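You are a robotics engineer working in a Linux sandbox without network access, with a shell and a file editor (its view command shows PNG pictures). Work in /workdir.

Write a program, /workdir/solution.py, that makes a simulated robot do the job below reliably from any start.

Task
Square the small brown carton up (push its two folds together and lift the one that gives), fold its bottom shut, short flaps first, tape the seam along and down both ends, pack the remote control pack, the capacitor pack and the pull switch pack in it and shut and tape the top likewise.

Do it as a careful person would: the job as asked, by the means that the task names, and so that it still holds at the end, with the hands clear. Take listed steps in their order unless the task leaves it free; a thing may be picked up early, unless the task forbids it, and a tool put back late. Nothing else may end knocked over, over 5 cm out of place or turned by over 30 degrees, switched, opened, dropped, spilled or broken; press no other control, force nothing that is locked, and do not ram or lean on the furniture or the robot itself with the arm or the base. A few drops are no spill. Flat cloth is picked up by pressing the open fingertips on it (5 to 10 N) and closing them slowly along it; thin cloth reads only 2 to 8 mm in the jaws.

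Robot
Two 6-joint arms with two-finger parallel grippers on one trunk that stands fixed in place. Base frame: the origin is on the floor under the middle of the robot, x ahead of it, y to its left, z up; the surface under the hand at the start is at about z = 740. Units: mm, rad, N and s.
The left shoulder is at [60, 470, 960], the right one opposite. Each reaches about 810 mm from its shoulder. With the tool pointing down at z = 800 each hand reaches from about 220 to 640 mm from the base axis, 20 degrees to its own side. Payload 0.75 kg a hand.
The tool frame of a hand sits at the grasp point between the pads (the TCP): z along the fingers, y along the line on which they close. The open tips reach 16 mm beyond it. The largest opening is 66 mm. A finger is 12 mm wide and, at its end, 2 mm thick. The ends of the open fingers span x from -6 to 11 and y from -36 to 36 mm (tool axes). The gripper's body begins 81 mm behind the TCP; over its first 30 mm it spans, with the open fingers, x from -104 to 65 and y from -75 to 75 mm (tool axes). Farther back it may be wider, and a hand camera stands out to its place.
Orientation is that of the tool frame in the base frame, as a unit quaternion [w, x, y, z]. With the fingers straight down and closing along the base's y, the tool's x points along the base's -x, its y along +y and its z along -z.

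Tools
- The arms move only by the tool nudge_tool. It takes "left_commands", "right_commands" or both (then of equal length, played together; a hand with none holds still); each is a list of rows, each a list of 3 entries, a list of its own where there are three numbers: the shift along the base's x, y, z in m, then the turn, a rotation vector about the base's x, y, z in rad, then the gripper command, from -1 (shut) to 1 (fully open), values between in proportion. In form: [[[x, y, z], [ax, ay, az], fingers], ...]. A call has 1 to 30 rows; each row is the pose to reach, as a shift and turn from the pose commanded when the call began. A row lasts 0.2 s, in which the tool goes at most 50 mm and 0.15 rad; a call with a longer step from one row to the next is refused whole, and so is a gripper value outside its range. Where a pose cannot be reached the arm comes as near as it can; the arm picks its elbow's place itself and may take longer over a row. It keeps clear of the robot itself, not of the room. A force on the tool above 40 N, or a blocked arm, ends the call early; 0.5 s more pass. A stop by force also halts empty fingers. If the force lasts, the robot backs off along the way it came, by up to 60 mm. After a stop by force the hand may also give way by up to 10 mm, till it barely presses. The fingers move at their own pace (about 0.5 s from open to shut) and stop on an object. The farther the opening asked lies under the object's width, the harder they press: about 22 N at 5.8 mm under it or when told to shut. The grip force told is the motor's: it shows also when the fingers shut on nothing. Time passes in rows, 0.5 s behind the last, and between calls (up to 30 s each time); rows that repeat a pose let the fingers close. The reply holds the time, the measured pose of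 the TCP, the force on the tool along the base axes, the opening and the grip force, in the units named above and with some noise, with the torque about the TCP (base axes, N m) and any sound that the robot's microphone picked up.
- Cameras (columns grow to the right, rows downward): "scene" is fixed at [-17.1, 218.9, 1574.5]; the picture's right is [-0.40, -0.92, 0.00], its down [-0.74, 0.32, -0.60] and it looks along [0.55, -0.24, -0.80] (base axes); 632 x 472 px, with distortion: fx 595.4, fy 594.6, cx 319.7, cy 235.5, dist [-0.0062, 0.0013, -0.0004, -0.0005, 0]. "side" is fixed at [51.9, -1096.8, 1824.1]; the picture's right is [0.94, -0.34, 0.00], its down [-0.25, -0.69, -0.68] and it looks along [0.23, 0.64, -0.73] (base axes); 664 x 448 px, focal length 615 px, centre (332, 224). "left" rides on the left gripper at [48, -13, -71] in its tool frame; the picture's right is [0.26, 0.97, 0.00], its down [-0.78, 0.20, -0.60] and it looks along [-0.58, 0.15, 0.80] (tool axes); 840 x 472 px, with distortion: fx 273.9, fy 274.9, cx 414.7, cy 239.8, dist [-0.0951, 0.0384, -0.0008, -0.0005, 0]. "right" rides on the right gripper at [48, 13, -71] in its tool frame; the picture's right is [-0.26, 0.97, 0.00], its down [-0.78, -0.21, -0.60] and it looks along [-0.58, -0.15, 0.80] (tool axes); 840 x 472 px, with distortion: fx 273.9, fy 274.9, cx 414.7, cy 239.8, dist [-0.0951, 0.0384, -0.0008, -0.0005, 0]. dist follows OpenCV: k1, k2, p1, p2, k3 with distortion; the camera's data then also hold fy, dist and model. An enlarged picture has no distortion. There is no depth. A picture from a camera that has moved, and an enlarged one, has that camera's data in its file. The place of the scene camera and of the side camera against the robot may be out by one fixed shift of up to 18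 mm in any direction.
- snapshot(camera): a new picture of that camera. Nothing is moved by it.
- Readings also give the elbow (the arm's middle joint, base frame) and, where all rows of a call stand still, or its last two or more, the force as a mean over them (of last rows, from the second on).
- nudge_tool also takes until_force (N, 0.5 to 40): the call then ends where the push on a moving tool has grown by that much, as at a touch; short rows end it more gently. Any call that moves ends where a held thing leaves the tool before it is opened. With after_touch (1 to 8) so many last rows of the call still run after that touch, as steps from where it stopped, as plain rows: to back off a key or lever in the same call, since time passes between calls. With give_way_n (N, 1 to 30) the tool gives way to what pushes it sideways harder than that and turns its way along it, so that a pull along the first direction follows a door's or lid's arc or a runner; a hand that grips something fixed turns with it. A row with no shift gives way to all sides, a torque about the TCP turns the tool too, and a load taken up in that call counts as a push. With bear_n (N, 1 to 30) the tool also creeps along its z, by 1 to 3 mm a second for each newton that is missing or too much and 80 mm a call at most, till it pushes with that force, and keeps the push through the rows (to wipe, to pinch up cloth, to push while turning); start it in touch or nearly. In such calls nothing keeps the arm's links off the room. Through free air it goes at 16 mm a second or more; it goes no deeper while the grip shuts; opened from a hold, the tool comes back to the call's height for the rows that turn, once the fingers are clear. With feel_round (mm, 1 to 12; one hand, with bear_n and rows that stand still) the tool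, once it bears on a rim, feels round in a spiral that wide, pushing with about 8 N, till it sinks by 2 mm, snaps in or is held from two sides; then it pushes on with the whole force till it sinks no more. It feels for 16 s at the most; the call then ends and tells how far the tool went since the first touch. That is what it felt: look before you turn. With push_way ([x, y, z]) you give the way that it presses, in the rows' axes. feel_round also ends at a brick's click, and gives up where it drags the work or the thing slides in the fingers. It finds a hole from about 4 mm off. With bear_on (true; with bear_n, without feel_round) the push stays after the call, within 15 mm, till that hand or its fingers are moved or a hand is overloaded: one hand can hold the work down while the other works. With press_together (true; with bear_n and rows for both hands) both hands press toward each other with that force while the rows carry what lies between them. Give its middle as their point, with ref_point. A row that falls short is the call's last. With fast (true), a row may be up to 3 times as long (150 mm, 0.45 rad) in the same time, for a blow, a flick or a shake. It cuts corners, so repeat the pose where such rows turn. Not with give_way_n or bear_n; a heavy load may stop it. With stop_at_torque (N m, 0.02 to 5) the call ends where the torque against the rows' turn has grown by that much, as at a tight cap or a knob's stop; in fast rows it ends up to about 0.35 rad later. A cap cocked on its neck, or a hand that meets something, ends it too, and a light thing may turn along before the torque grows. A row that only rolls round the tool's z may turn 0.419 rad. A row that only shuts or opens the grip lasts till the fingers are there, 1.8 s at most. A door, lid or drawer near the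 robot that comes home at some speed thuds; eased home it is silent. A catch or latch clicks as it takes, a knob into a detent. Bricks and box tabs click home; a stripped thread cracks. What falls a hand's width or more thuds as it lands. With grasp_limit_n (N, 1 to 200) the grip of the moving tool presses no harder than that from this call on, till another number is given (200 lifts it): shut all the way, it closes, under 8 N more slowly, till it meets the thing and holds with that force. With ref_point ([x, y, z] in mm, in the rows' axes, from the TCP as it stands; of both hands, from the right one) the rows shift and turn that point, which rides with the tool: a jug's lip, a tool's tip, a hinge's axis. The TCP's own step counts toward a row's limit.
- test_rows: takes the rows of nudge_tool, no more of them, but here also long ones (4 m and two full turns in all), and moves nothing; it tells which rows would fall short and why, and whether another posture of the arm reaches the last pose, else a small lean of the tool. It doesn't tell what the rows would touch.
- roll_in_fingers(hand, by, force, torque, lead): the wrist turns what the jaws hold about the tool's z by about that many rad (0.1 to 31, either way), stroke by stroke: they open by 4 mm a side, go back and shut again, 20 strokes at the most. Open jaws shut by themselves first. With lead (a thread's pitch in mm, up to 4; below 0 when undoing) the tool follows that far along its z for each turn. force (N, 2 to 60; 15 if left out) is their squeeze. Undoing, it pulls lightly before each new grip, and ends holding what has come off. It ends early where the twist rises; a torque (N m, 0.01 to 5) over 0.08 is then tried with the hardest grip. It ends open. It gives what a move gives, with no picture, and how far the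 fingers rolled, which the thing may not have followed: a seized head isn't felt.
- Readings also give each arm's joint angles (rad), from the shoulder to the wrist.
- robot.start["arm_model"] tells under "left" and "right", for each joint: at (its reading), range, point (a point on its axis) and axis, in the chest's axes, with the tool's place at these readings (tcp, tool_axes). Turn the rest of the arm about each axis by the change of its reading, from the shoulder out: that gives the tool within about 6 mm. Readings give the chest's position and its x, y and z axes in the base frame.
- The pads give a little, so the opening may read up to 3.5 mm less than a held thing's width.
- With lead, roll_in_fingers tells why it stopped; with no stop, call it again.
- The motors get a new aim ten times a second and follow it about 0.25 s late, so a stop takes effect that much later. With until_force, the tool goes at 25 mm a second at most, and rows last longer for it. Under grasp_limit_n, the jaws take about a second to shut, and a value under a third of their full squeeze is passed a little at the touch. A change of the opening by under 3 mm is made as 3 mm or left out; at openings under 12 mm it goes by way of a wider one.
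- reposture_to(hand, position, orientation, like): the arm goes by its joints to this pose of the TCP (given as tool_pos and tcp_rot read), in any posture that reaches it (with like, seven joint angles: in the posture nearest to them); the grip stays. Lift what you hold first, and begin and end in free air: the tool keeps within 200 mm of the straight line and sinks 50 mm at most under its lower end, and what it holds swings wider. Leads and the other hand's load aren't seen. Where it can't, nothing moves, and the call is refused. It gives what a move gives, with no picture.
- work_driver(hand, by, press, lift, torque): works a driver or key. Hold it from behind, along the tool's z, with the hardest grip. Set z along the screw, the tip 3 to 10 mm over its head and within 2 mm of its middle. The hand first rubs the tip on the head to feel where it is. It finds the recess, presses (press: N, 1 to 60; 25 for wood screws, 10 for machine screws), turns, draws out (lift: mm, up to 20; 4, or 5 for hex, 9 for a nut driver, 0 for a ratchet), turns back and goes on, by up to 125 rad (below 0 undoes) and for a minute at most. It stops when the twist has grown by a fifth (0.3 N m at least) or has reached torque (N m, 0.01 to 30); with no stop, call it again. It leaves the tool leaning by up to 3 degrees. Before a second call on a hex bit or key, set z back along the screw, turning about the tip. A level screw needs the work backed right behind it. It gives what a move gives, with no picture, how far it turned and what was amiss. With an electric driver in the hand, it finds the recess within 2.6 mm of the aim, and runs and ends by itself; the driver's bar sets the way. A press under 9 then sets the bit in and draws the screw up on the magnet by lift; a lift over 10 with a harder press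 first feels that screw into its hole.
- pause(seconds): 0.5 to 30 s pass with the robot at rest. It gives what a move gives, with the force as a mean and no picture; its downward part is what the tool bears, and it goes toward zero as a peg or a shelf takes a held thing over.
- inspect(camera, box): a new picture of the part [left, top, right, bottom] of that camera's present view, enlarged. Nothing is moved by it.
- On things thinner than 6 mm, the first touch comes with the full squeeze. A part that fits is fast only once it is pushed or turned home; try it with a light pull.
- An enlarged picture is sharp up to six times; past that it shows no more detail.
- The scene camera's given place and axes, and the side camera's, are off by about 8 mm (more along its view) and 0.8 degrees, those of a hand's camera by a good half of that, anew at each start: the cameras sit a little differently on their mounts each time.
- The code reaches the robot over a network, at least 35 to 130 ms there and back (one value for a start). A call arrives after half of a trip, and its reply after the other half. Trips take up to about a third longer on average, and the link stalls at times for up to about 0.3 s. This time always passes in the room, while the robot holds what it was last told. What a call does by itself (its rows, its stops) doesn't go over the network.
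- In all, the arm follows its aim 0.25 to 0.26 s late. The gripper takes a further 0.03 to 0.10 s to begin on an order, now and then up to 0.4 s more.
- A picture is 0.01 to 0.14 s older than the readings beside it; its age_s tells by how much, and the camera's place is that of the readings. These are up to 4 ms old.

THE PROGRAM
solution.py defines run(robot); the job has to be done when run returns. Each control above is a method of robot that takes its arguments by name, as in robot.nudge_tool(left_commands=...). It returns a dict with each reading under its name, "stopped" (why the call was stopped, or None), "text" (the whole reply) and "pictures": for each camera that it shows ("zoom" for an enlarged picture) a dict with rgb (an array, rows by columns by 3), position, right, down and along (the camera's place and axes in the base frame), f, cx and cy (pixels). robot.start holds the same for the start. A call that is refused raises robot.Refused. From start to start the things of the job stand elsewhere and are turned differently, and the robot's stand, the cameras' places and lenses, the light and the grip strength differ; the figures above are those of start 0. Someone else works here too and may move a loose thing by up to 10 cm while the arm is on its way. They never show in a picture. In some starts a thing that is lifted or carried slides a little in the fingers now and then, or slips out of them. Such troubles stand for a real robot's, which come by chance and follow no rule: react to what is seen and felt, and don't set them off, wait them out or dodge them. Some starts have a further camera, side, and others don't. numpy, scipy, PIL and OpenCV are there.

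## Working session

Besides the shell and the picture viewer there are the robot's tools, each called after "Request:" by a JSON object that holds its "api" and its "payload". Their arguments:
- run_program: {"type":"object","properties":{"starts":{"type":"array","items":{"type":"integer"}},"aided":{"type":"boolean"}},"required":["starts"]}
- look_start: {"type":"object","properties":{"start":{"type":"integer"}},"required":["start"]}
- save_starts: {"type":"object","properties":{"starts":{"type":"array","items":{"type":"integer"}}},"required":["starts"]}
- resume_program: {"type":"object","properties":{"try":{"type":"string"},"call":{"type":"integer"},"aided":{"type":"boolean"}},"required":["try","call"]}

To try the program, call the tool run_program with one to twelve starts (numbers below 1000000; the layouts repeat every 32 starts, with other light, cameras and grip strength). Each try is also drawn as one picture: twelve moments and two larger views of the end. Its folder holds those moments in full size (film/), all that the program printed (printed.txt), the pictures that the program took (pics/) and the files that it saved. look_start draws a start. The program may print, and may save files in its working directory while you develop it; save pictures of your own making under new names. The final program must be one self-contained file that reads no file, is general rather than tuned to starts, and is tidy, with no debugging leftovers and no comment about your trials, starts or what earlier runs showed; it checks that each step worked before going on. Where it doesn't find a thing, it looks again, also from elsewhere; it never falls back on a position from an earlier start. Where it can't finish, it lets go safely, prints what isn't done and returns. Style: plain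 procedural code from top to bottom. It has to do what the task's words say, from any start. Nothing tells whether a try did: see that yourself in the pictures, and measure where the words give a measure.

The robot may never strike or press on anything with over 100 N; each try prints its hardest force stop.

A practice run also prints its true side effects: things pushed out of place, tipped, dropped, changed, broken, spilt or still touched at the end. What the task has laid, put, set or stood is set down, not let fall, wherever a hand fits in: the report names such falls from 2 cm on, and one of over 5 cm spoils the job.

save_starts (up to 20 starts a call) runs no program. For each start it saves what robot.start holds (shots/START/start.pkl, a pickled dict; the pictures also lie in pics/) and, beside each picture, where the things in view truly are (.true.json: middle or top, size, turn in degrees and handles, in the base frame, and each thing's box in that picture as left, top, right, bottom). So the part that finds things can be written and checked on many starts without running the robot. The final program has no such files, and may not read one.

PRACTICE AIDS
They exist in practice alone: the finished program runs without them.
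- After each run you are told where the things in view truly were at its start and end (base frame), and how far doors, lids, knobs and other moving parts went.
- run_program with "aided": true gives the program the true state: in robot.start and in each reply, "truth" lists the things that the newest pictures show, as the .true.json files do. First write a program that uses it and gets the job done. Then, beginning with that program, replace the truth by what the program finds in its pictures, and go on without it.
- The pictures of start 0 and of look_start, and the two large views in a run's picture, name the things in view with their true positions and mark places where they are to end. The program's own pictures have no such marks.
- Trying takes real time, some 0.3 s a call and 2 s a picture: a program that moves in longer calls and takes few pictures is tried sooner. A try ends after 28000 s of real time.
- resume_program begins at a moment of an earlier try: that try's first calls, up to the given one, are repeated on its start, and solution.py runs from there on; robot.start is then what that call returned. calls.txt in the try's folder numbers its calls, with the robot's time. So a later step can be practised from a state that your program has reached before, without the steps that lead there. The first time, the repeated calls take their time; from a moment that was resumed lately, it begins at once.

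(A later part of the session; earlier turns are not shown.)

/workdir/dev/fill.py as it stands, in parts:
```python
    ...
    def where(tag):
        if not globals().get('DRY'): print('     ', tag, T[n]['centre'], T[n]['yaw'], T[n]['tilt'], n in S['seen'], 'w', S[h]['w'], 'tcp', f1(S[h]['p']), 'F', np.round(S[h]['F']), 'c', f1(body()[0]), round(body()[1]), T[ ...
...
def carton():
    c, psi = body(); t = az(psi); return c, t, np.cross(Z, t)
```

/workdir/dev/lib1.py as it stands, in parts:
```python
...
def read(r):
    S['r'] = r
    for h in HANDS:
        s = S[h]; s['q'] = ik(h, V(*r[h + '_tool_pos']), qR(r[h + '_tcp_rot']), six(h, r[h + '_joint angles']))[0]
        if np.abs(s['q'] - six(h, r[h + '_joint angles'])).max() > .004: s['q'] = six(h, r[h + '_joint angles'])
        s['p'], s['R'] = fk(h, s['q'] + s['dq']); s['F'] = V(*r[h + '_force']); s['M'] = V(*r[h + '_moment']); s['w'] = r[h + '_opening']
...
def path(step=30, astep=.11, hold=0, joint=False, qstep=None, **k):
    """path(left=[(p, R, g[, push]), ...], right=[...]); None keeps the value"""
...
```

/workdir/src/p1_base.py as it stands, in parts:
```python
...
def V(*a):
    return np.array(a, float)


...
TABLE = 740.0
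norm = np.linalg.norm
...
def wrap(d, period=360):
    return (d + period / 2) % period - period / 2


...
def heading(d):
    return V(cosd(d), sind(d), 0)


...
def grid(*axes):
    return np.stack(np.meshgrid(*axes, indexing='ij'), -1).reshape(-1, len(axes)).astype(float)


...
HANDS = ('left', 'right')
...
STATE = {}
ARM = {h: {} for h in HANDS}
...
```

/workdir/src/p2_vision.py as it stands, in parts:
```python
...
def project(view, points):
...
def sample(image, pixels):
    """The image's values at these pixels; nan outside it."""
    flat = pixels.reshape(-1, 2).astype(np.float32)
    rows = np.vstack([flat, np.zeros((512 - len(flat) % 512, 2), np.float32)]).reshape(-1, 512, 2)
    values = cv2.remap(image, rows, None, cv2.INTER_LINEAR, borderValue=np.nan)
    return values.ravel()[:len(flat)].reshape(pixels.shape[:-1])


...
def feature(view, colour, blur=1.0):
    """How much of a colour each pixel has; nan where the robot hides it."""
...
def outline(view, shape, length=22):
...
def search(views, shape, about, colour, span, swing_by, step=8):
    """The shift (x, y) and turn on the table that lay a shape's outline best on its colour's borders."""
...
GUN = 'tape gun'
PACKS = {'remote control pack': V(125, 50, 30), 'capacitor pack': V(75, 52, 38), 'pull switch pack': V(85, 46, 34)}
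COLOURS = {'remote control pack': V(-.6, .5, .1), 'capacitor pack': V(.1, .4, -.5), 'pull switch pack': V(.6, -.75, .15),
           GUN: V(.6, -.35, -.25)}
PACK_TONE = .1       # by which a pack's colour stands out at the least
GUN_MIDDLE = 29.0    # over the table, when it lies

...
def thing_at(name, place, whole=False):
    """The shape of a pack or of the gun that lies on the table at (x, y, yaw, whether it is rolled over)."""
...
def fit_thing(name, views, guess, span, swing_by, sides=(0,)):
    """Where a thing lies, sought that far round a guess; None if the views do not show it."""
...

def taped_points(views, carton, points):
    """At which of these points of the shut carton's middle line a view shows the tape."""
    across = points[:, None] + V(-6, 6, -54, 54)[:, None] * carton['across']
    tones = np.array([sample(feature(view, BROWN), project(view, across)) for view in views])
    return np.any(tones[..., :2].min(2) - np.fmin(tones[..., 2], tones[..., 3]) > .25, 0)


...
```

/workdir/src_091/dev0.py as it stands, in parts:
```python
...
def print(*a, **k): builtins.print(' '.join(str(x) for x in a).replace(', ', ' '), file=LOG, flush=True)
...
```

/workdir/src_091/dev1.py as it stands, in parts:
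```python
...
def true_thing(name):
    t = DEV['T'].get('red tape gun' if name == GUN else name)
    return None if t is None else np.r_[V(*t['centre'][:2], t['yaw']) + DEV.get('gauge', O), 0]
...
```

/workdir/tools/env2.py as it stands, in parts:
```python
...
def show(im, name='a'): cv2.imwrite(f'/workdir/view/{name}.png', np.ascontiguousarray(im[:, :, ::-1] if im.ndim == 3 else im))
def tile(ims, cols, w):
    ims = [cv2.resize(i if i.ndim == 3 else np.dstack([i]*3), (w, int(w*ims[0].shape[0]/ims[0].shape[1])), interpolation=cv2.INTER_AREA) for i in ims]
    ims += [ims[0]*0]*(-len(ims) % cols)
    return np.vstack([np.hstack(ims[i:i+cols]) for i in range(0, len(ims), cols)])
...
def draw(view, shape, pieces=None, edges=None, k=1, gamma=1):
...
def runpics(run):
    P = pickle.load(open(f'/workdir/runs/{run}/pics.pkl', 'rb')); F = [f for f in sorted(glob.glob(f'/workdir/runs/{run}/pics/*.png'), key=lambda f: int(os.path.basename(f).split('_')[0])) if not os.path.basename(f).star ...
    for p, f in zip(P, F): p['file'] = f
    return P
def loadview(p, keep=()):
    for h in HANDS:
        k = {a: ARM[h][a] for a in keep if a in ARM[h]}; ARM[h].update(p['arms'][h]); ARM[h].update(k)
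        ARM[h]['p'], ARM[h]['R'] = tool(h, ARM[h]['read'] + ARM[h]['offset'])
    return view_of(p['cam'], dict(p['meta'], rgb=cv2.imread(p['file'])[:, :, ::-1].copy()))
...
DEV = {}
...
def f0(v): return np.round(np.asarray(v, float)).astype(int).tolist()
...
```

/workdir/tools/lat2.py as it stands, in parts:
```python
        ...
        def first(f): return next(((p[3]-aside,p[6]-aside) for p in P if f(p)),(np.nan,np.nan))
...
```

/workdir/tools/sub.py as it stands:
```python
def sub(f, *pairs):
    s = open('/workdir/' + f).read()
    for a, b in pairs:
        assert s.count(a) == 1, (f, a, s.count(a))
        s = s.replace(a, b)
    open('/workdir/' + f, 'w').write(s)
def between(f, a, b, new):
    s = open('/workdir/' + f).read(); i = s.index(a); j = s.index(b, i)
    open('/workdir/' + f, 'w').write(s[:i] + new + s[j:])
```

View /workdir/view/a.png

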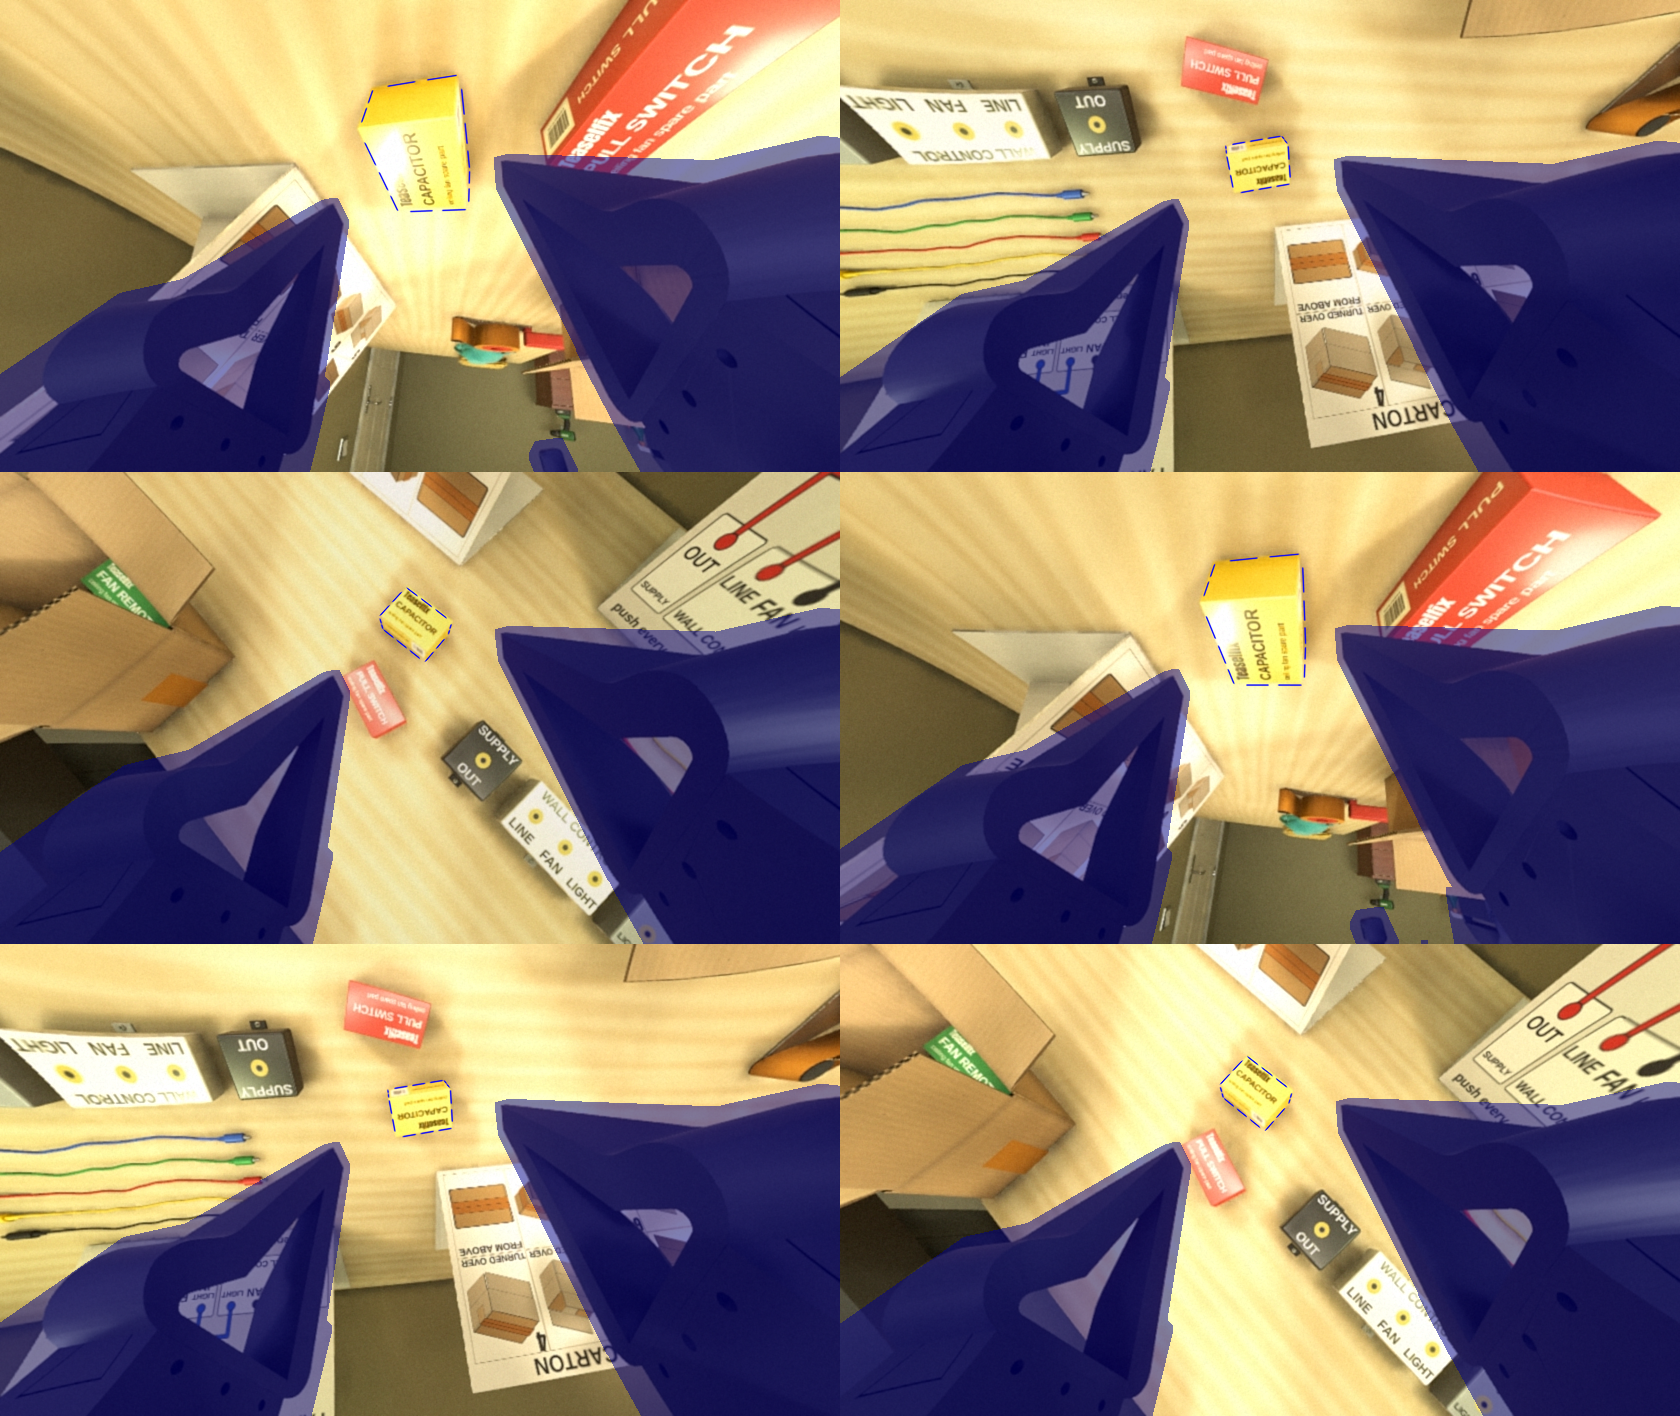

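```bash
cd /workdir && cat > /tmp/a.py <<'EOF'
exec(open('/workdir/tools/env2.py').read())
P=[p for p in runpics('093_start51') if 301<p['n']<=321]
ims=[]
name='capacitor pack'
_cs=coloured_spot
def coloured_spot(*a): r=_cs(*a); print('  spot',f0(r[0]),round(r[1],2)); return r
_refine=refine
def refine(*a,**k):
    r=_refine(*a,**k); print('  refine',f0(a[2]),f0(r[0]),round(r[1],2)); return r
vs=[]
for p in P:
    STATE.update(p['state']); v=loadview(p); vs.append(v); DEV.update(T=p['T'],gauge=p['gauge'])
    f=feature(v,COLOURS[name]); ims.append(np.nan_to_num((f-np.nanmedian(f))*300+128).clip(0,255).astype(np.uint8))
pl=V(631,-248,98,0)
for k in (0,3):
    print(fit_thing(name,[vs[k]],pl,20,30,(0,1)))
    print(fit_thing(name,vs[k+1:k+3],pl,130,90,(0,1)))
show(tile(ims,2,700))
EOF
python3 /tmp/a.py
```

```text
  spot [629, -302, 778] 0.22
  refine [641, -326, 98] [640, -326, 98] 0.36
  refine [617, -270, 78] [617, -270, 78] 0.0
[ 639.72 -326.17   97.88    0.  ]
  spot [631, -248, 778] 0.18
  refine [631, -250, 111] [631, -251, 109] 0.3
  refine [629, -250, 111] [626, -250, 110] 0.36
None
  spot [629, -302, 778] 0.24
  refine [641, -326, 98] [640, -326, 98] 0.36
  refine [625, -272, 92] [627, -271, 92] 0.29
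[ 640.24 -325.92   98.11    0.  ]
  spot [791, -152, 778] 0.18
  refine [803, -136, 79] [804, -137, 82] 0.42
  refine [797, -142, 98] [798, -140, 96] 0.65
[ 798.17 -140.46   96.37    1.  ]
```

View /workdir/view/a.png

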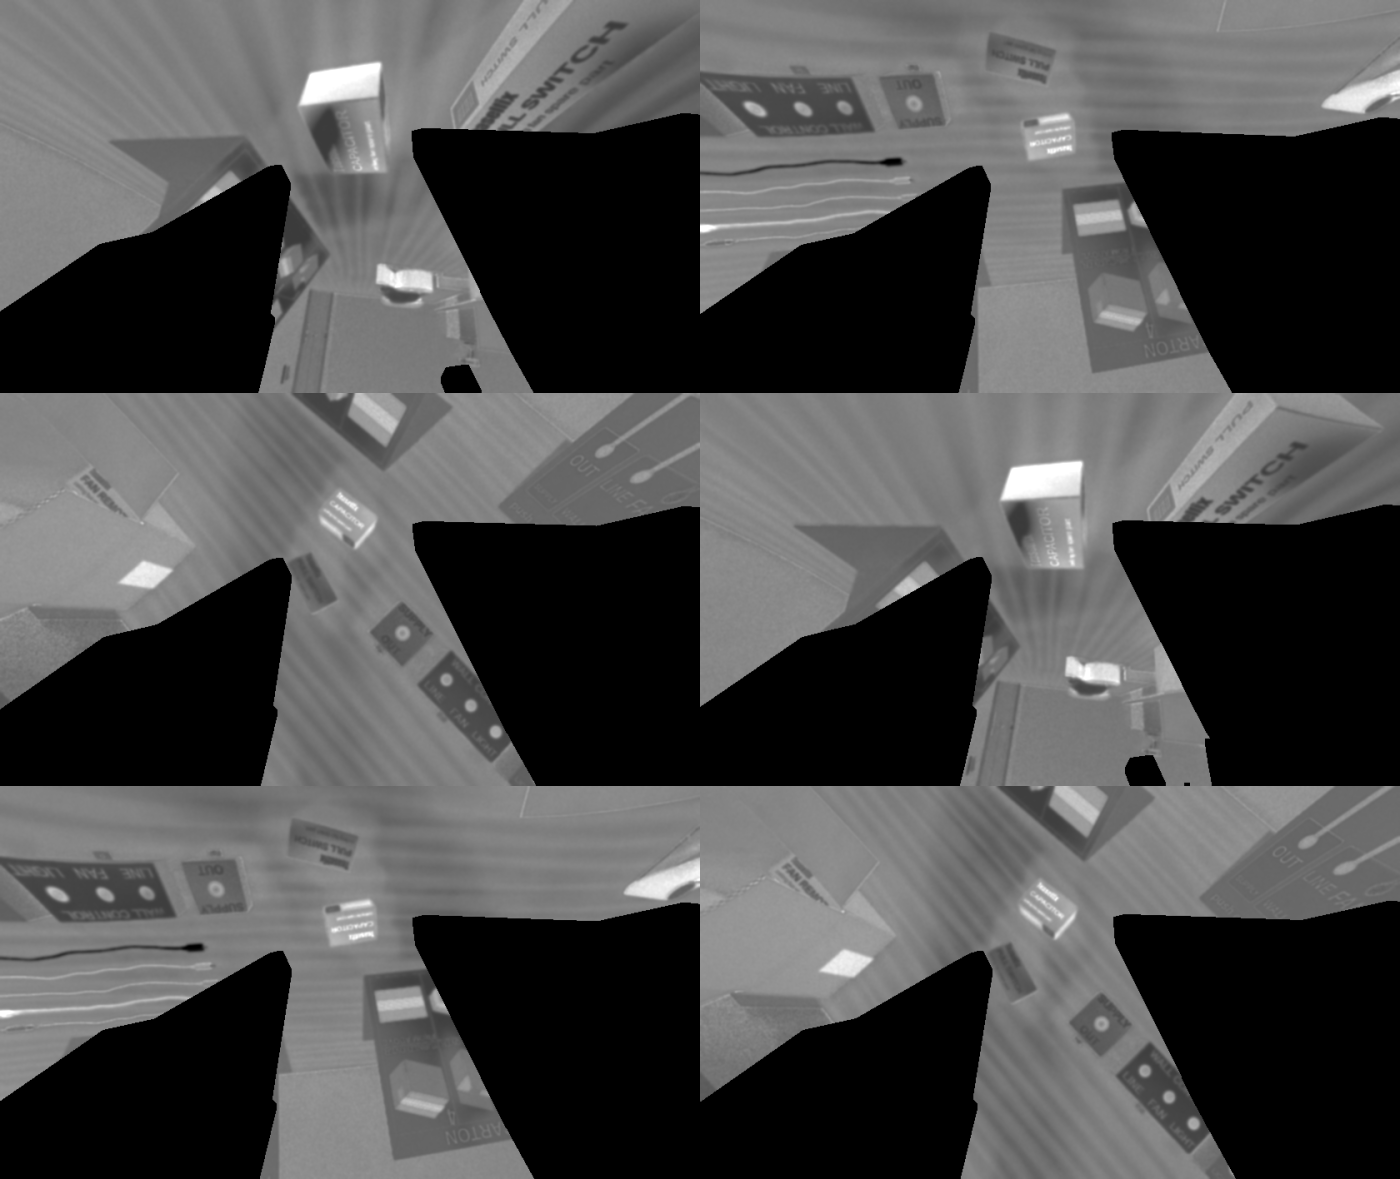

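```bash
cd /workdir && du -sh runs; df -h /workdir | tail -1; for r in runs/0[789]*; do n=$(ls $r/pics 2>/dev/null | grep -c png); p=$(grep -c " pack call" $r/log.txt 2>/dev/null); echo -n "$(basename $r):$n:$p "; done
```

```text
3.9G	runs
/dev/vda        252G  5.6G   76G   7% /
070_start0:66:7 070_start14:69:3 070_start17:61:0 070_start19:42:0 070_start24:72:4 070_start5:72:3 071_start0:75:0 071_start17:74:8 071_start19:80:10 071_start23:43:0 071_start25:93:11 071_start6:30:0 072_start0:6:0 073_start0:5:0 074_start0:5:0 075_start0:5:0 076_start0:5:0 077_start0:91:0 077_start15:96:0 077_start17:99:0 077_start19:91:0 077_start2:36:0 077_start23:90:0 077_start25:137:4 077_start6:93:0 078_start23:13:0 079_start0:46:0 079_start17:81:4 079_start2:106:3 079_start23:132:5 079_start25:88:3 080_start23:5:0 081_start23:5:0 082_start2:122:0 083_start2:16:0 084_start2:1:0 085_start2:1:0 086_start33:110:3 086_start35:90:3 086_start39:83:4 086_start45:110:3 086_start52:146:3 086_start55:79:4 087_start36:83:5 087_start40:87:3 087_start41:83:4 087_start42:120:3 087_start44:85:4 087_start48:98:3 088_start42:40:0 089_start42:14:0 090_start42:7:0 091_start50:138:4 091_start53:135:3 091_start54:91:3 091_start74:166:4 091_start80:82:3 091_start87:56:0 092_start32:78:3 092_start34:112:3 092_start37:82:3 092_start38:67:0 092_start50:102:5 092_start53:98:4 093_start38:82:3 093_start43:88:5 093_start46:83:4 093_start47:80:3 093_start49:78:3 093_start51:75:10 
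```

```bash
cd /workdir && cat > tools/evalq.py <<'EOF'
"""evalq.py kind runs... : pack fits on recorded pictures. kinds: close, survey, find"""
exec(open('/workdir/tools/env2.py').read())
import re, time
def cases(run, kind):
    log=open(f'runs/{run}/log.txt').read(); P=runpics(run)
    later=[p for p in P if p['gauge'] is not None]
    if not later: return
    if kind=='survey':
        S=[p for p in P if p['gauge'] is None and p['cam']=='right' and p['step'] is None][:8]
        for h in HANDS: ARM[h].update(later[0]['arms'][h])
        STATE.update(later[0]['state'])
        vs=[]
        for p in S:
            for h in HANDS: ARM[h].update(later[0]['arms'][h])
            # the recorded readings, the final calibration
            v=loadview(p,keep=('offset','mount','told_mount')); vs.append(v)
        DEV.update(T=S[-1]['T'],gauge=later[0]['gauge'])
        for name in PACKS:
            if true_thing(name) is not None: yield S[-1]['n'],name,vs,((550,-150,90,0),280,90),true_thing(name)
        return
    marks=[(int(m[1]),m[2]) for m in re.finditer(r'^\d+ pack call (\d+) t \d+ (.*)$',log,re.M)]
    for k,(c,name) in enumerate(marks):
        end=marks[k+1][0] if k+1<len(marks) else c+20
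        Q=[p for p in P if c<p['n']<=end and p['step']=='pack' and p['tag'] is None and name in p['state']['things']]
        if not Q or Q[0]['n']>c+5: continue
        STATE.update(Q[0]['state']); pl=np.r_[STATE['things'][name],0][:4]
        if kind=='close':
            DEV.update(T=Q[0]['T'],gauge=Q[0]['gauge'])
            yield Q[0]['n'],name,[loadview(Q[0])],(pl,20,30,(0,1)),true_thing(name)
        elif len(Q)>2 and Q[2]['n']<c+12:
            DEV.update(T=Q[2]['T'],gauge=Q[2]['gauge'])
            yield Q[2]['n'],name,[loadview(p) for p in Q[1:3]],(pl,130,90,(0,1)),true_thing(name)
if __name__=='__main__':
    kind=sys.argv[1]; runs=[os.path.basename(r) for a in sys.argv[2:] for r in sorted(glob.glob(f'runs/{a}*'))]
    n=bad=0; errs=[]; t0=time.time()
    for run in runs:
        for c,name,vs,args,t in cases(run,kind):
            r=fit_thing(name,vs,*args); n+=1
            prior=V(*args[0][:2],0,0)-t; far=kind=='close' and norm(prior[:2])>14
            e=None if r is None else np.r_[(r-t)[:2],wrap(r[2]-t[2],180),r[3]]
            ok=e is not None and norm(e[:2])<9 and abs(e[2])<7 and not e[3]
            if ok: errs.append(e[:3])
            if far and (r is None or norm(r-args[0])>14): ok=True
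            if not ok or '-v' in sys.argv: bad+=not ok; print(run,c,name[:4],'prior',f0(prior[:2]),'err',e if e is None else f0(e),DEV.get('note',''),flush=True)
    print(kind,n,'bad',bad,'rms',np.sqrt(np.mean(np.square(errs),0)),'time',round(time.time()-t0))
EOF
(python3 tools/evalq.py close 079 086 087 091 092 093; python3 tools/evalq.py find 079 086 087 091 092 093) > /tmp/o1.txt 2>&1 & python3 tools/evalq.py survey 079 086 087 091 092 093; wait; cat /tmp/o1.txt
```

```text
079_start2 37 pull prior [54, 150] err None 
086_start33 37 capa prior [-16, 78] err [9, 5, 2, 0] 
091_start50 37 capa prior [-71, 133] err None 
092_start34 37 pull prior [55, 151] err None 
092_start50 37 capa prior [-71, 133] err None 
092_start53 37 capa prior [-78, 101] err [16, 14, 89, 0] 
093_start38 37 pull prior [129, 143] err [17, 76, 0, 0] 
093_start47 37 pull prior [43, 201] err [-180, 571, -83, 0] 
093_start51 37 capa prior [-78, 100] err None 
survey 105 bad 9 rms [2.68 2.21 1.29] time 29
079_start17 299 capa prior [6, 2] err None 
086_start55 299 capa prior [6, 0] err None 
087_start36 335 pull prior [-16, -15] err [-8, -7, 1, 0] 
092_start50 364 capa prior [1, 0] err None 
093_start43 336 capa prior [0, -1] err None 
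093_start46 319 capa prior [1, -3] err [6, -7, -13, 0] 
093_start49 307 capa prior [2, 0] err [9, 3, 0, 0] 
093_start51 305 capa prior [3, 2] err None 
093_start51 315 capa prior [1, -1] err None 
close 113 bad 9 rms [1.86 2.05 0.8 ] time 10
093_start51 321 capa prior [1, -1] err [177, 112, 2, 0] 
find 13 bad 1 rms [1.3  1.59 1.43] time 3
```

```bash
cd /workdir && cp -r src src_093 && python3 - <<'EOF'
exec(open('/workdir/tools/sub.py').read())
s=open('src/p2_vision.py').read()
a=s.index('def coloured_spot('); b=s.index('def taped_points(')
new='''def coloured_spots(views, name, middle, span):
    """The spots within `span` (x, y) of a point at which most views show a pack's colour, the strongest first."""
    axes = [np.arange(-half, half + 1, 4) for half in span]
    points = middle + grid(*axes, [0])
    tones = np.array([sample(feature(view, COLOURS[name]), project(view, points)) for view in views])
    count = np.isfinite(tones).sum(0)
    tones = np.sort(tones - np.median(np.r_[0, tones[np.isfinite(tones)]]), 0)[(count - 1) // 2, range(len(points))]
    tones = np.where(count >= min(2, len(views)), tones, 0).reshape(len(axes[0]), -1)
    tones = cv2.GaussianBlur(tones, (0, 0), 3.5, borderType=cv2.BORDER_CONSTANT)
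    peaks = np.flatnonzero((tones > PACK_TONE) & (tones == cv2.dilate(tones, np.ones((15, 15), np.uint8))))
    return points[peaks[np.argsort(-tones.ravel()[peaks])]]


def standing_out(views, name, place):
    """By how much more of its colour most views show on a pack at that place than round it."""
    middle, axes, half = (part[0] for part in thing_at(name, place))
    inside = grid(*[(-.8, -.3, .3, .8)] * 3) * half
    around = np.array([heading(by) * (half + 25) - Z * half for by in range(0, 360, 10)])
    steps = []
    for view in views:
        on, off = (sample(feature(view, COLOURS[name]), project(view, middle + at @ axes.T)) for at in (inside, around))
        if np.isfinite(on).mean() > .6 and np.isfinite(off).any():
            steps.append(np.nanpercentile(on, 70) - np.nanmedian(off))
    return sorted(steps)[(len(steps) - 1) // 2] if steps else 0


def fit_thing(name, views, guess, span, swing_by, sides=(0,)):
    """Where a thing lies, sought that far round a guess; None if the views do not show it."""
    def fit(start, side, searches):
        x = V(*start[:2], guess[2])
        for far, by, step in searches:
            x += search(views, thing_at(name, (*x, side)), V(*x[:2], TABLE), COLOURS[name], far, by, step)
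        near = min(norm(view['position'] - V(*x[:2], TABLE)) for view in views) < 250 and name != GUN
        x, met, _ = refine(views, lambda x, view: thing_at(name, (*x, side)), x, V(5, 5, 5), COLOURS[name],
                           (10, 5, 3) if near else (5, 3), lambda view, shape: outline(view, shape, piece), loose)
        return met, V(*x, side)

    def merit(met, place):
        tone = min(standing_out(views, name, place), .2) / .2
        return met * tone - .15 * place[3] - norm(place[:2] - guess[:2]) / (span + 70) / 10
    if name == GUN:
        piece, loose = 22, 0
        fits = [fit(guess, side, [(span, swing_by, 10), (14, 14, 4)]) for side in sides]
    else:
        piece, loose = 14, .4
        spots = coloured_spots(views, name, V(*guess[:2], TABLE + PACKS[name][2] - 8), (span + 70, span + 70))
        fits = [fit(spot, side, [(PACKS[name][0] / 2, swing_by, 6), (14, 14, 4)]) for spot in spots[:3] for side in sides]
        fits = [(merit(met, place), place) for met, place in fits + [fit(guess, guess[3], [])]]
    met, place = max(fits, key=lambda fit: fit[0])
    DEV['note'] = [(round(m, 2), f0(p)) for m, p in fits]
    return place if met > (.42 if name == GUN else .3) else None


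def shows_pack(view, carton, name):
    """Whether the pack's colour shows inside the open carton, which stands across before the robot."""
    return len(coloured_spots([view], name, carton['middle'] - Z * 12, (64, 100))) > 0


'''
open('src/p2_vision.py','w').write(s[:a]+new+s[b:])
EOF
(python3 tools/evalq.py close 079 086 087 091 092 093; python3 tools/evalq.py find 079 086 087 091 092 093) > /tmp/o1.txt 2>&1 & python3 tools/evalq.py survey 079 086 087 091 092 093; wait; cat /tmp/o1.txt
```

```text
079_start0 37 capa prior [-87, 154] err None [(np.float64(0.09), [847, -125, 14, 0]), (np.float64(-0.0), [550, -150, 90, 0])]
079_start25 37 capa prior [-23, 66] err [0, 2, 19, 0] [(np.float64(0.41), [573, -214, 110, 0]), (np.float64(0.28), [726, -87, 164, 0]), (np.float64(-0.01), [550, -145, 90, 0])]
086_start33 37 capa prior [-16, 78] err [8, 5, 1, 0] [(np.float64(0.73), [574, -223, 109, 0]), (np.float64(0.24), [713, -85, 157, 0]), (np.float64(0.0), [550, -151, 91, 0])]
086_start35 37 capa prior [-79, 127] err None [(np.float64(0.11), [775, -129, 11, 0]), (np.float64(-0.0), [550, -151, 90, 0])]
091_start50 37 capa prior [-71, 133] err [183, 164, -71, 0] [(np.float64(0.39), [804, -119, 17, 0]), (np.float64(-0.0), [549, -150, 91, 0])]
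091_start53 37 capa prior [-78, 101] err [220, 132, -82, 0] [(np.float64(-0.04), [635, -249, 105, 0]), (np.float64(0.37), [848, -119, 22, 0]), (np.float64(0.0), [550, -151, 90, 0])]
092_start50 37 capa prior [-71, 133] err [183, 163, -71, 0] [(np.float64(0.41), [804, -120, 17, 0]), (np.float64(-0.0), [549, -150, 91, 0])]
092_start53 37 capa prior [-78, 101] err [221, 132, -83, 0] [(np.float64(-0.04), [635, -250, 106, 0]), (np.float64(0.37), [849, -119, 21, 0]), (np.float64(-0.0), [551, -151, 90, 0])]
093_start38 37 pull prior [129, 143] err [17, 76, -1, 0] [(np.float64(0.44), [438, -217, 67, 0]), (np.float64(0.2), [650, -108, 96, 0]), (np.float64(0.46), [438, -217, 67, 0]), (np.float64(0.01), [551, -149, 90, 0])]
093_start51 37 capa prior [-78, 100] err [207, 85, -80, 0] [(np.float64(0.38), [835, -165, 17, 0]), (np.float64(0.22), [632, -246, 133, 0]), (np.float64(0.33), [840, 102, 65, 0]), (np.float64(-0.0), [550, -150, 90, 0])]
survey 105 bad 10 rms [2.64 2.22 1.16] time 46
079_start17 299 capa prior [6, 2] err [3, -11, 3, 1] [(np.float64(0.32), [605, -245, 111, 0]), (np.float64(0.38), [606, -250, 123, 1]), (np.float64(0.37), [605, -241, 122, 0])]
087_start36 335 pull prior [-16, -15] err [-8, -7, 1, 0] [(np.float64(0.83), [473, -293, 100, 0]), (np.float64(0.08), [468, -308, 106, 1]), (np.float64(0.24), [460, -297, 100, 0])]
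092_start32 309 capa prior [9, 1] err [2, -5, -11, 0] [(np.float64(0.37), [642, -309, 55, 0]), (np.float64(0.21), [635, -316, 66, 1]), (np.float64(0.08), [647, -301, 62, 0])]
092_start53 305 capa prior [16, 14] err [10, 15, -90, 0] [(np.float64(0.34), [625, -256, 58, 0]), (np.float64(0.07), [626, -253, -31, 1]), (np.float64(0.49), [638, -236, 14, 0])]
093_start51 305 capa prior [3, 2] err None [(np.float64(0.11), [621, -252, 93, 0]), (np.float64(-0.14), [638, -263, 128, 1]), (np.float64(0.07), [631, -250, 98, 0])]
093_start51 315 capa prior [1, -1] err None [(np.float64(0.21), [630, -250, 100, 0]), (np.float64(-0.16), [619, -271, 78, 1]), (np.float64(0.19), [631, -250, 97, 0]), (np.float64(-0.08), [630, -259, 136, 1]), (np.float64(0.22), [629, -250, 98, 0])]
close 113 bad 6 rms [1.47 1.98 0.49] time 15
093_start51 311 capa prior [3, 2] err [178, 115, -3, 0] [(np.float64(0.54), [806, -135, 95, 0]), (np.float64(0.34), [799, -141, 96, 1]), (np.float64(0.28), [628, -255, 110, 0]), (np.float64(0.29), [625, -250, 108, 1]), (np.float64(0.54), [628, -251, 98, 0])]
093_start51 321 capa prior [1, -1] err [177, 115, 1, 0] [(np.float64(0.54), [805, -135, 98, 0]), (np.float64(0.32), [799, -141, 93, 1]), (np.float64(0.37), [628, -250, 104, 0]), (np.float64(0.18), [625, -249, 113, 1]), (np.float64(0.44), [627, -251, 101, 0])]
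find 13 bad 2 rms [1.29 1.57 1.29] time 3
```

```bash
cd /workdir && cat > /tmp/a.py <<'EOF'
import sys; sys.argv=['x']
__name__='x'
exec(open('/workdir/tools/evalq.py').read())
ims=[]
name='capacitor pack'
for run in '079_start0 086_start35 091_start50 091_start53 093_start51 079_start25'.split():
    for c,nm,vs,args,t in cases(run,'survey'):
        if nm!=name: continue
        for v in vs:
            u=project(v,V(*t[:2],770)); im=v['rgb'].copy(); im[v['hidden']]//=3
            im=cv2.getRectSubPix(im,(110,110),(float(u[0]),float(u[1])))
            if not(0<u[0]<840 and 0<u[1]<472): im*=0
            ims.append(cv2.resize(im,None,fx=2,fy=2,interpolation=cv2.INTER_CUBIC))
show(tile(ims,8,220))
EOF
python3 /tmp/a.py
```

```text
(no output)
```

View /workdir/view/a.png

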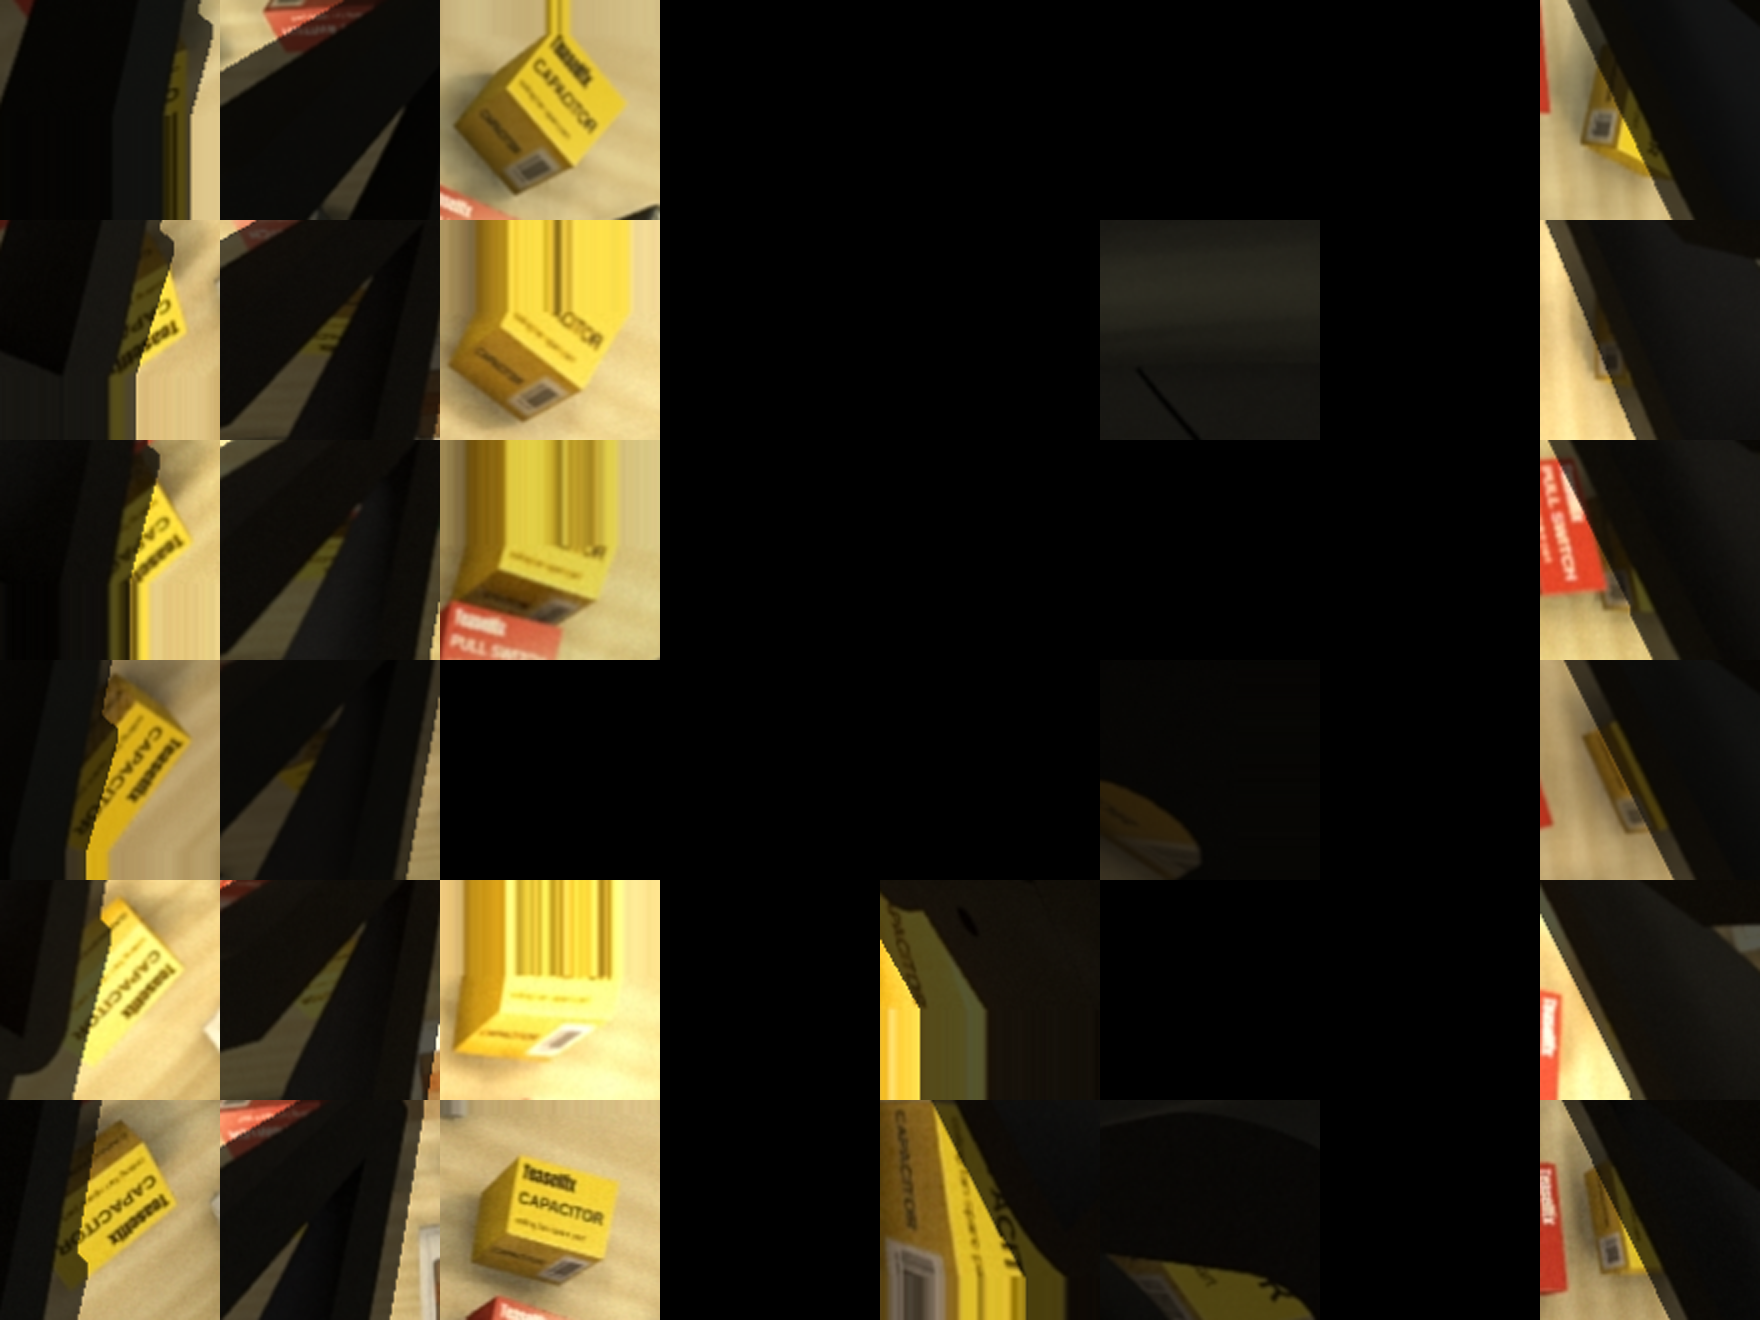

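```bash
cd /workdir && cat > /tmp/a.py <<'EOF'
import sys; sys.argv=['x']
__name__='x'
exec(open('/workdir/tools/evalq.py').read())
ims=[]
name='capacitor pack'
for run,cc in (('079_start17',299),('092_start32',309),('093_start51',305),('093_start46',319),('086_start55',299),('093_start43',336)):
    for c,nm,vs,args,t in cases(run,'close'):
        if c!=cc: continue
        v=vs[0]
        x,met,e=refine(vs,lambda x,view: thing_at(name,(*x,0)),t[:3],V(5,5,5),COLOURS[name],(10,5,3),lambda view,shape: outline(view,shape,14),.4)
        print(run,f0(x-t[:3]),round(met,2),e[0]['in_sight'],round(standing_out(vs,name,t),2))
        im=draw(v,thing_at(name,(*x,0)),outline(v,thing_at(name,(*x,0)),14),e[0],k=2)
        u=project(v,V(*t[:2],760))*2
        ims.append(cv2.getRectSubPix(im,(500,500),(float(u[0]),float(u[1]))))
show(tile(ims,3,500))
EOF
python3 /tmp/a.py
```

```text
079_start17 [2, -2, 1] 0.45 18 0.46
092_start32 [-2, -2, 1] 0.76 17 0.51
093_start51 [1, 0, 0] 0.29 20 0.09
093_start46 [1, -2, 0] 0.75 20 0.38
086_start55 [2, 3, 0] 0.71 20 0.32
093_start43 [-1, -1, 1] 0.61 19 0.48
```

View /workdir/view/a.png

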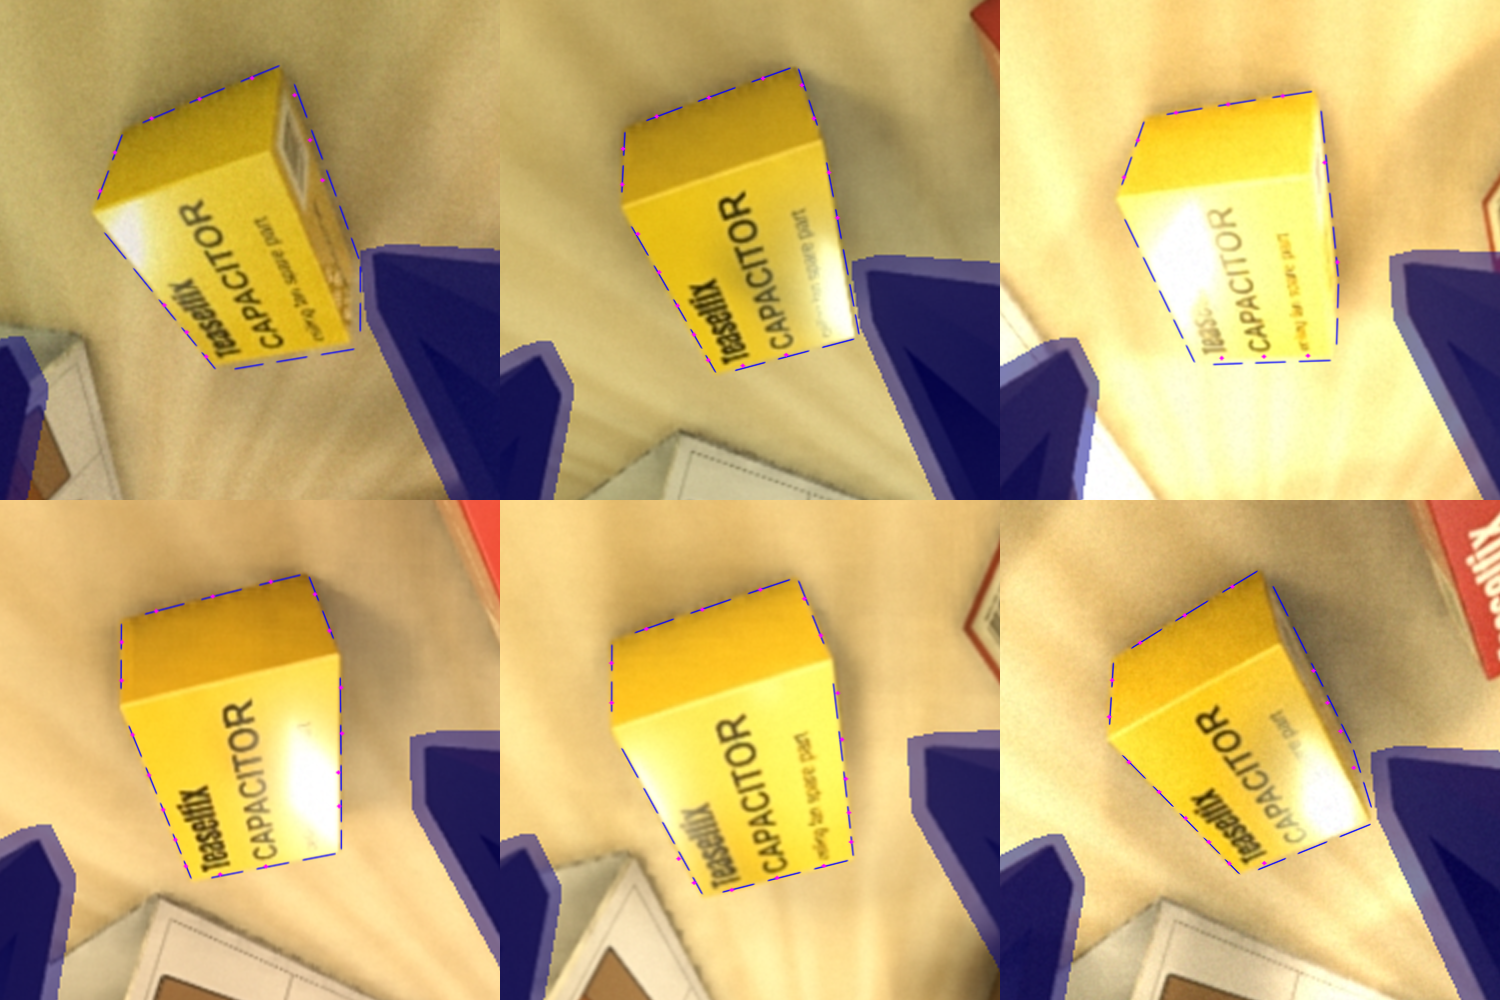

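```bash
cd /workdir && python3 - <<'EOF'
exec(open('/workdir/tools/sub.py').read())
s=open('src/p2_vision.py').read()
a=s.index('def fit_thing('); b=s.index('def shows_pack(')
new='''def fit_outline(name, views, place, searches, reaches, length, loose=0):
    """The place of a thing after searches (span, swing, step) round it, and the share of its outline that is met."""
    x, side = V(*place[:3]), place[3]
    for span, swing_by, step in searches:
        x += search(views, thing_at(name, (*x, side)), V(*x[:2], TABLE), COLOURS[name], span, swing_by, step)
    x, met, _ = refine(views, lambda x, view: thing_at(name, (*x, side)), x, V(5, 5, 5), COLOURS[name], reaches,
                       lambda view, shape: outline(view, shape, length), loose)
    return V(*x, side), met


def fit_gun(views, guess, span, swing_by, sides=(0,)):
    """Where the gun lies, sought that far round a guess; None if the views do not show it."""
    fits = [fit_outline(GUN, views, (*guess[:3], side), [(span, swing_by, 10), (14, 14, 4)], (5, 3), 22) for side in sides]
    place, met = max(fits, key=lambda fit: fit[1])
    return place if met > .42 else None


def fit_pack(name, views, guess, span, swing_by, sides=(0,)):
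    """Where a pack lies, sought at a guess and at the spots of its colour that far round it; None if not shown."""
    def merit(fit):
        place, met = fit
        doubt = .15 * (place[3] != guess[3]) + norm(place[:2] - guess[:2]) / (span + 70) / 10 + (place[0] > FARTHEST)
        return met * min(standing_out(views, name, place) / .15, 1) - doubt
    spots = coloured_spots(views, name, V(*guess[:2], TABLE + PACKS[name][2] - 8), (span + 70, span + 70))
    searches = (PACKS[name][0] / 2, swing_by, 6), (14, 14, 4), (4, 6, 2)
    starts = [((*spot[:2], guess[2], side), searches) for spot in spots[spots[:, 0] < FARTHEST][:3] for side in sides]
    reaches = (9, 5, 3) if len(views) == 1 else (5, 3)
    fits = [fit_outline(name, views, *start, reaches, 14, .4) for start in starts + [(guess, searches[1:]), (guess, ())]]
    best = max(fits, key=merit)
    DEV['note'] = [(round(float(merit(f)), 2), f0(f[0])) for f in fits]
    return best[0] if merit(best) > .3 else None


def fit_thing(name, *how):
    return fit_gun(*how) if name == GUN else fit_pack(name, *how)


'''
open('src/p2_vision.py','w').write(s[:a]+new+s[b:])
sub('src/p2_vision.py',("np.nanpercentile(on, 70)","np.nanpercentile(on, 85)"),
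("GUN_MIDDLE = 29.0 ","FARTHEST = 740       # the x beyond which no hand gets to a pack\nGUN_MIDDLE = 29.0 "))
EOF
(python3 tools/evalq.py close 079 086 087 091 092 093; python3 tools/evalq.py find 079 086 087 091 092 093) > /tmp/o1.txt 2>&1 & python3 tools/evalq.py survey 079 086 087 091 092 093; wait; cat /tmp/o1.txt
```

```text
079_start0 37 capa prior [-87, 154] err None [(-0.0, [550, -148, 73, 0]), (-0.0, [550, -150, 90, 0])]
079_start25 37 capa prior [-23, 66] err [-1, 1, 13, 0] [(0.47, [572, -215, 104, 0]), (0.31, [726, -88, 162, 0]), (0.05, [560, -145, 76, 0]), (-0.0, [550, -145, 90, 0])]
086_start33 37 capa prior [-16, 78] err [9, 5, 3, 0] [(0.66, [575, -224, 111, 0]), (0.24, [714, -85, 158, 0]), (0.15, [556, -156, 94, 0]), (0.02, [550, -151, 91, 0])]
086_start35 37 capa prior [-79, 127] err None [(0.01, [559, -133, 102, 0]), (-0.0, [550, -151, 90, 0])]
091_start50 37 capa prior [-71, 133] err None [(-0.0, [549, -159, 79, 0]), (-0.0, [549, -150, 91, 0])]
091_start53 37 capa prior [-78, 101] err None [(-0.04, [635, -249, 105, 0]), (-0.0, [553, -140, 100, 0]), (0.0, [550, -151, 90, 0])]
092_start50 37 capa prior [-71, 133] err None [(-0.0, [549, -160, 79, 0]), (-0.0, [549, -150, 91, 0])]
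092_start53 37 capa prior [-78, 101] err None [(-0.04, [635, -250, 106, 0]), (-0.0, [557, -134, 91, 0]), (0.0, [551, -151, 90, 0])]
093_start38 37 pull prior [129, 143] err [17, 76, -1, 0] [(0.45, [438, -217, 67, 0]), (0.31, [653, -106, 96, 0]), (0.45, [438, -217, 67, 0]), (0.03, [531, -136, 86, 0]), (0.01, [551, -149, 90, 0])]
093_start51 37 capa prior [-78, 100] err [9, -2, 34, 0] [(0.33, [637, -252, 131, 0]), (-0.0, [559, -144, 83, 0]), (0.0, [550, -150, 90, 0])]
survey 105 bad 10 rms [2.61 2.28 1.05] time 50
087_start36 335 pull prior [-16, -15] err [-8, -7, 1, 0] [(0.83, [473, -293, 100, 0]), (0.12, [468, -310, 105, 1]), (0.83, [473, -293, 100, 0]), (0.24, [460, -297, 100, 0])]
092_start53 305 capa prior [16, 14] err [10, 15, -90, 0] [(0.26, [625, -257, 60, 0]), (0.07, [626, -253, -31, 1]), (0.49, [638, -236, 14, 0]), (0.49, [638, -236, 14, 0])]
093_start51 305 capa prior [3, 2] err None [(0.29, [629, -251, 98, 0]), (-0.09, [638, -265, 128, 1]), (0.24, [626, -252, 109, 0]), (0.29, [629, -250, 97, 0])]
close 113 bad 3 rms [1.48 1.97 0.49] time 17
find 13 bad 0 rms [1.09 1.45 1.66] time 3
```

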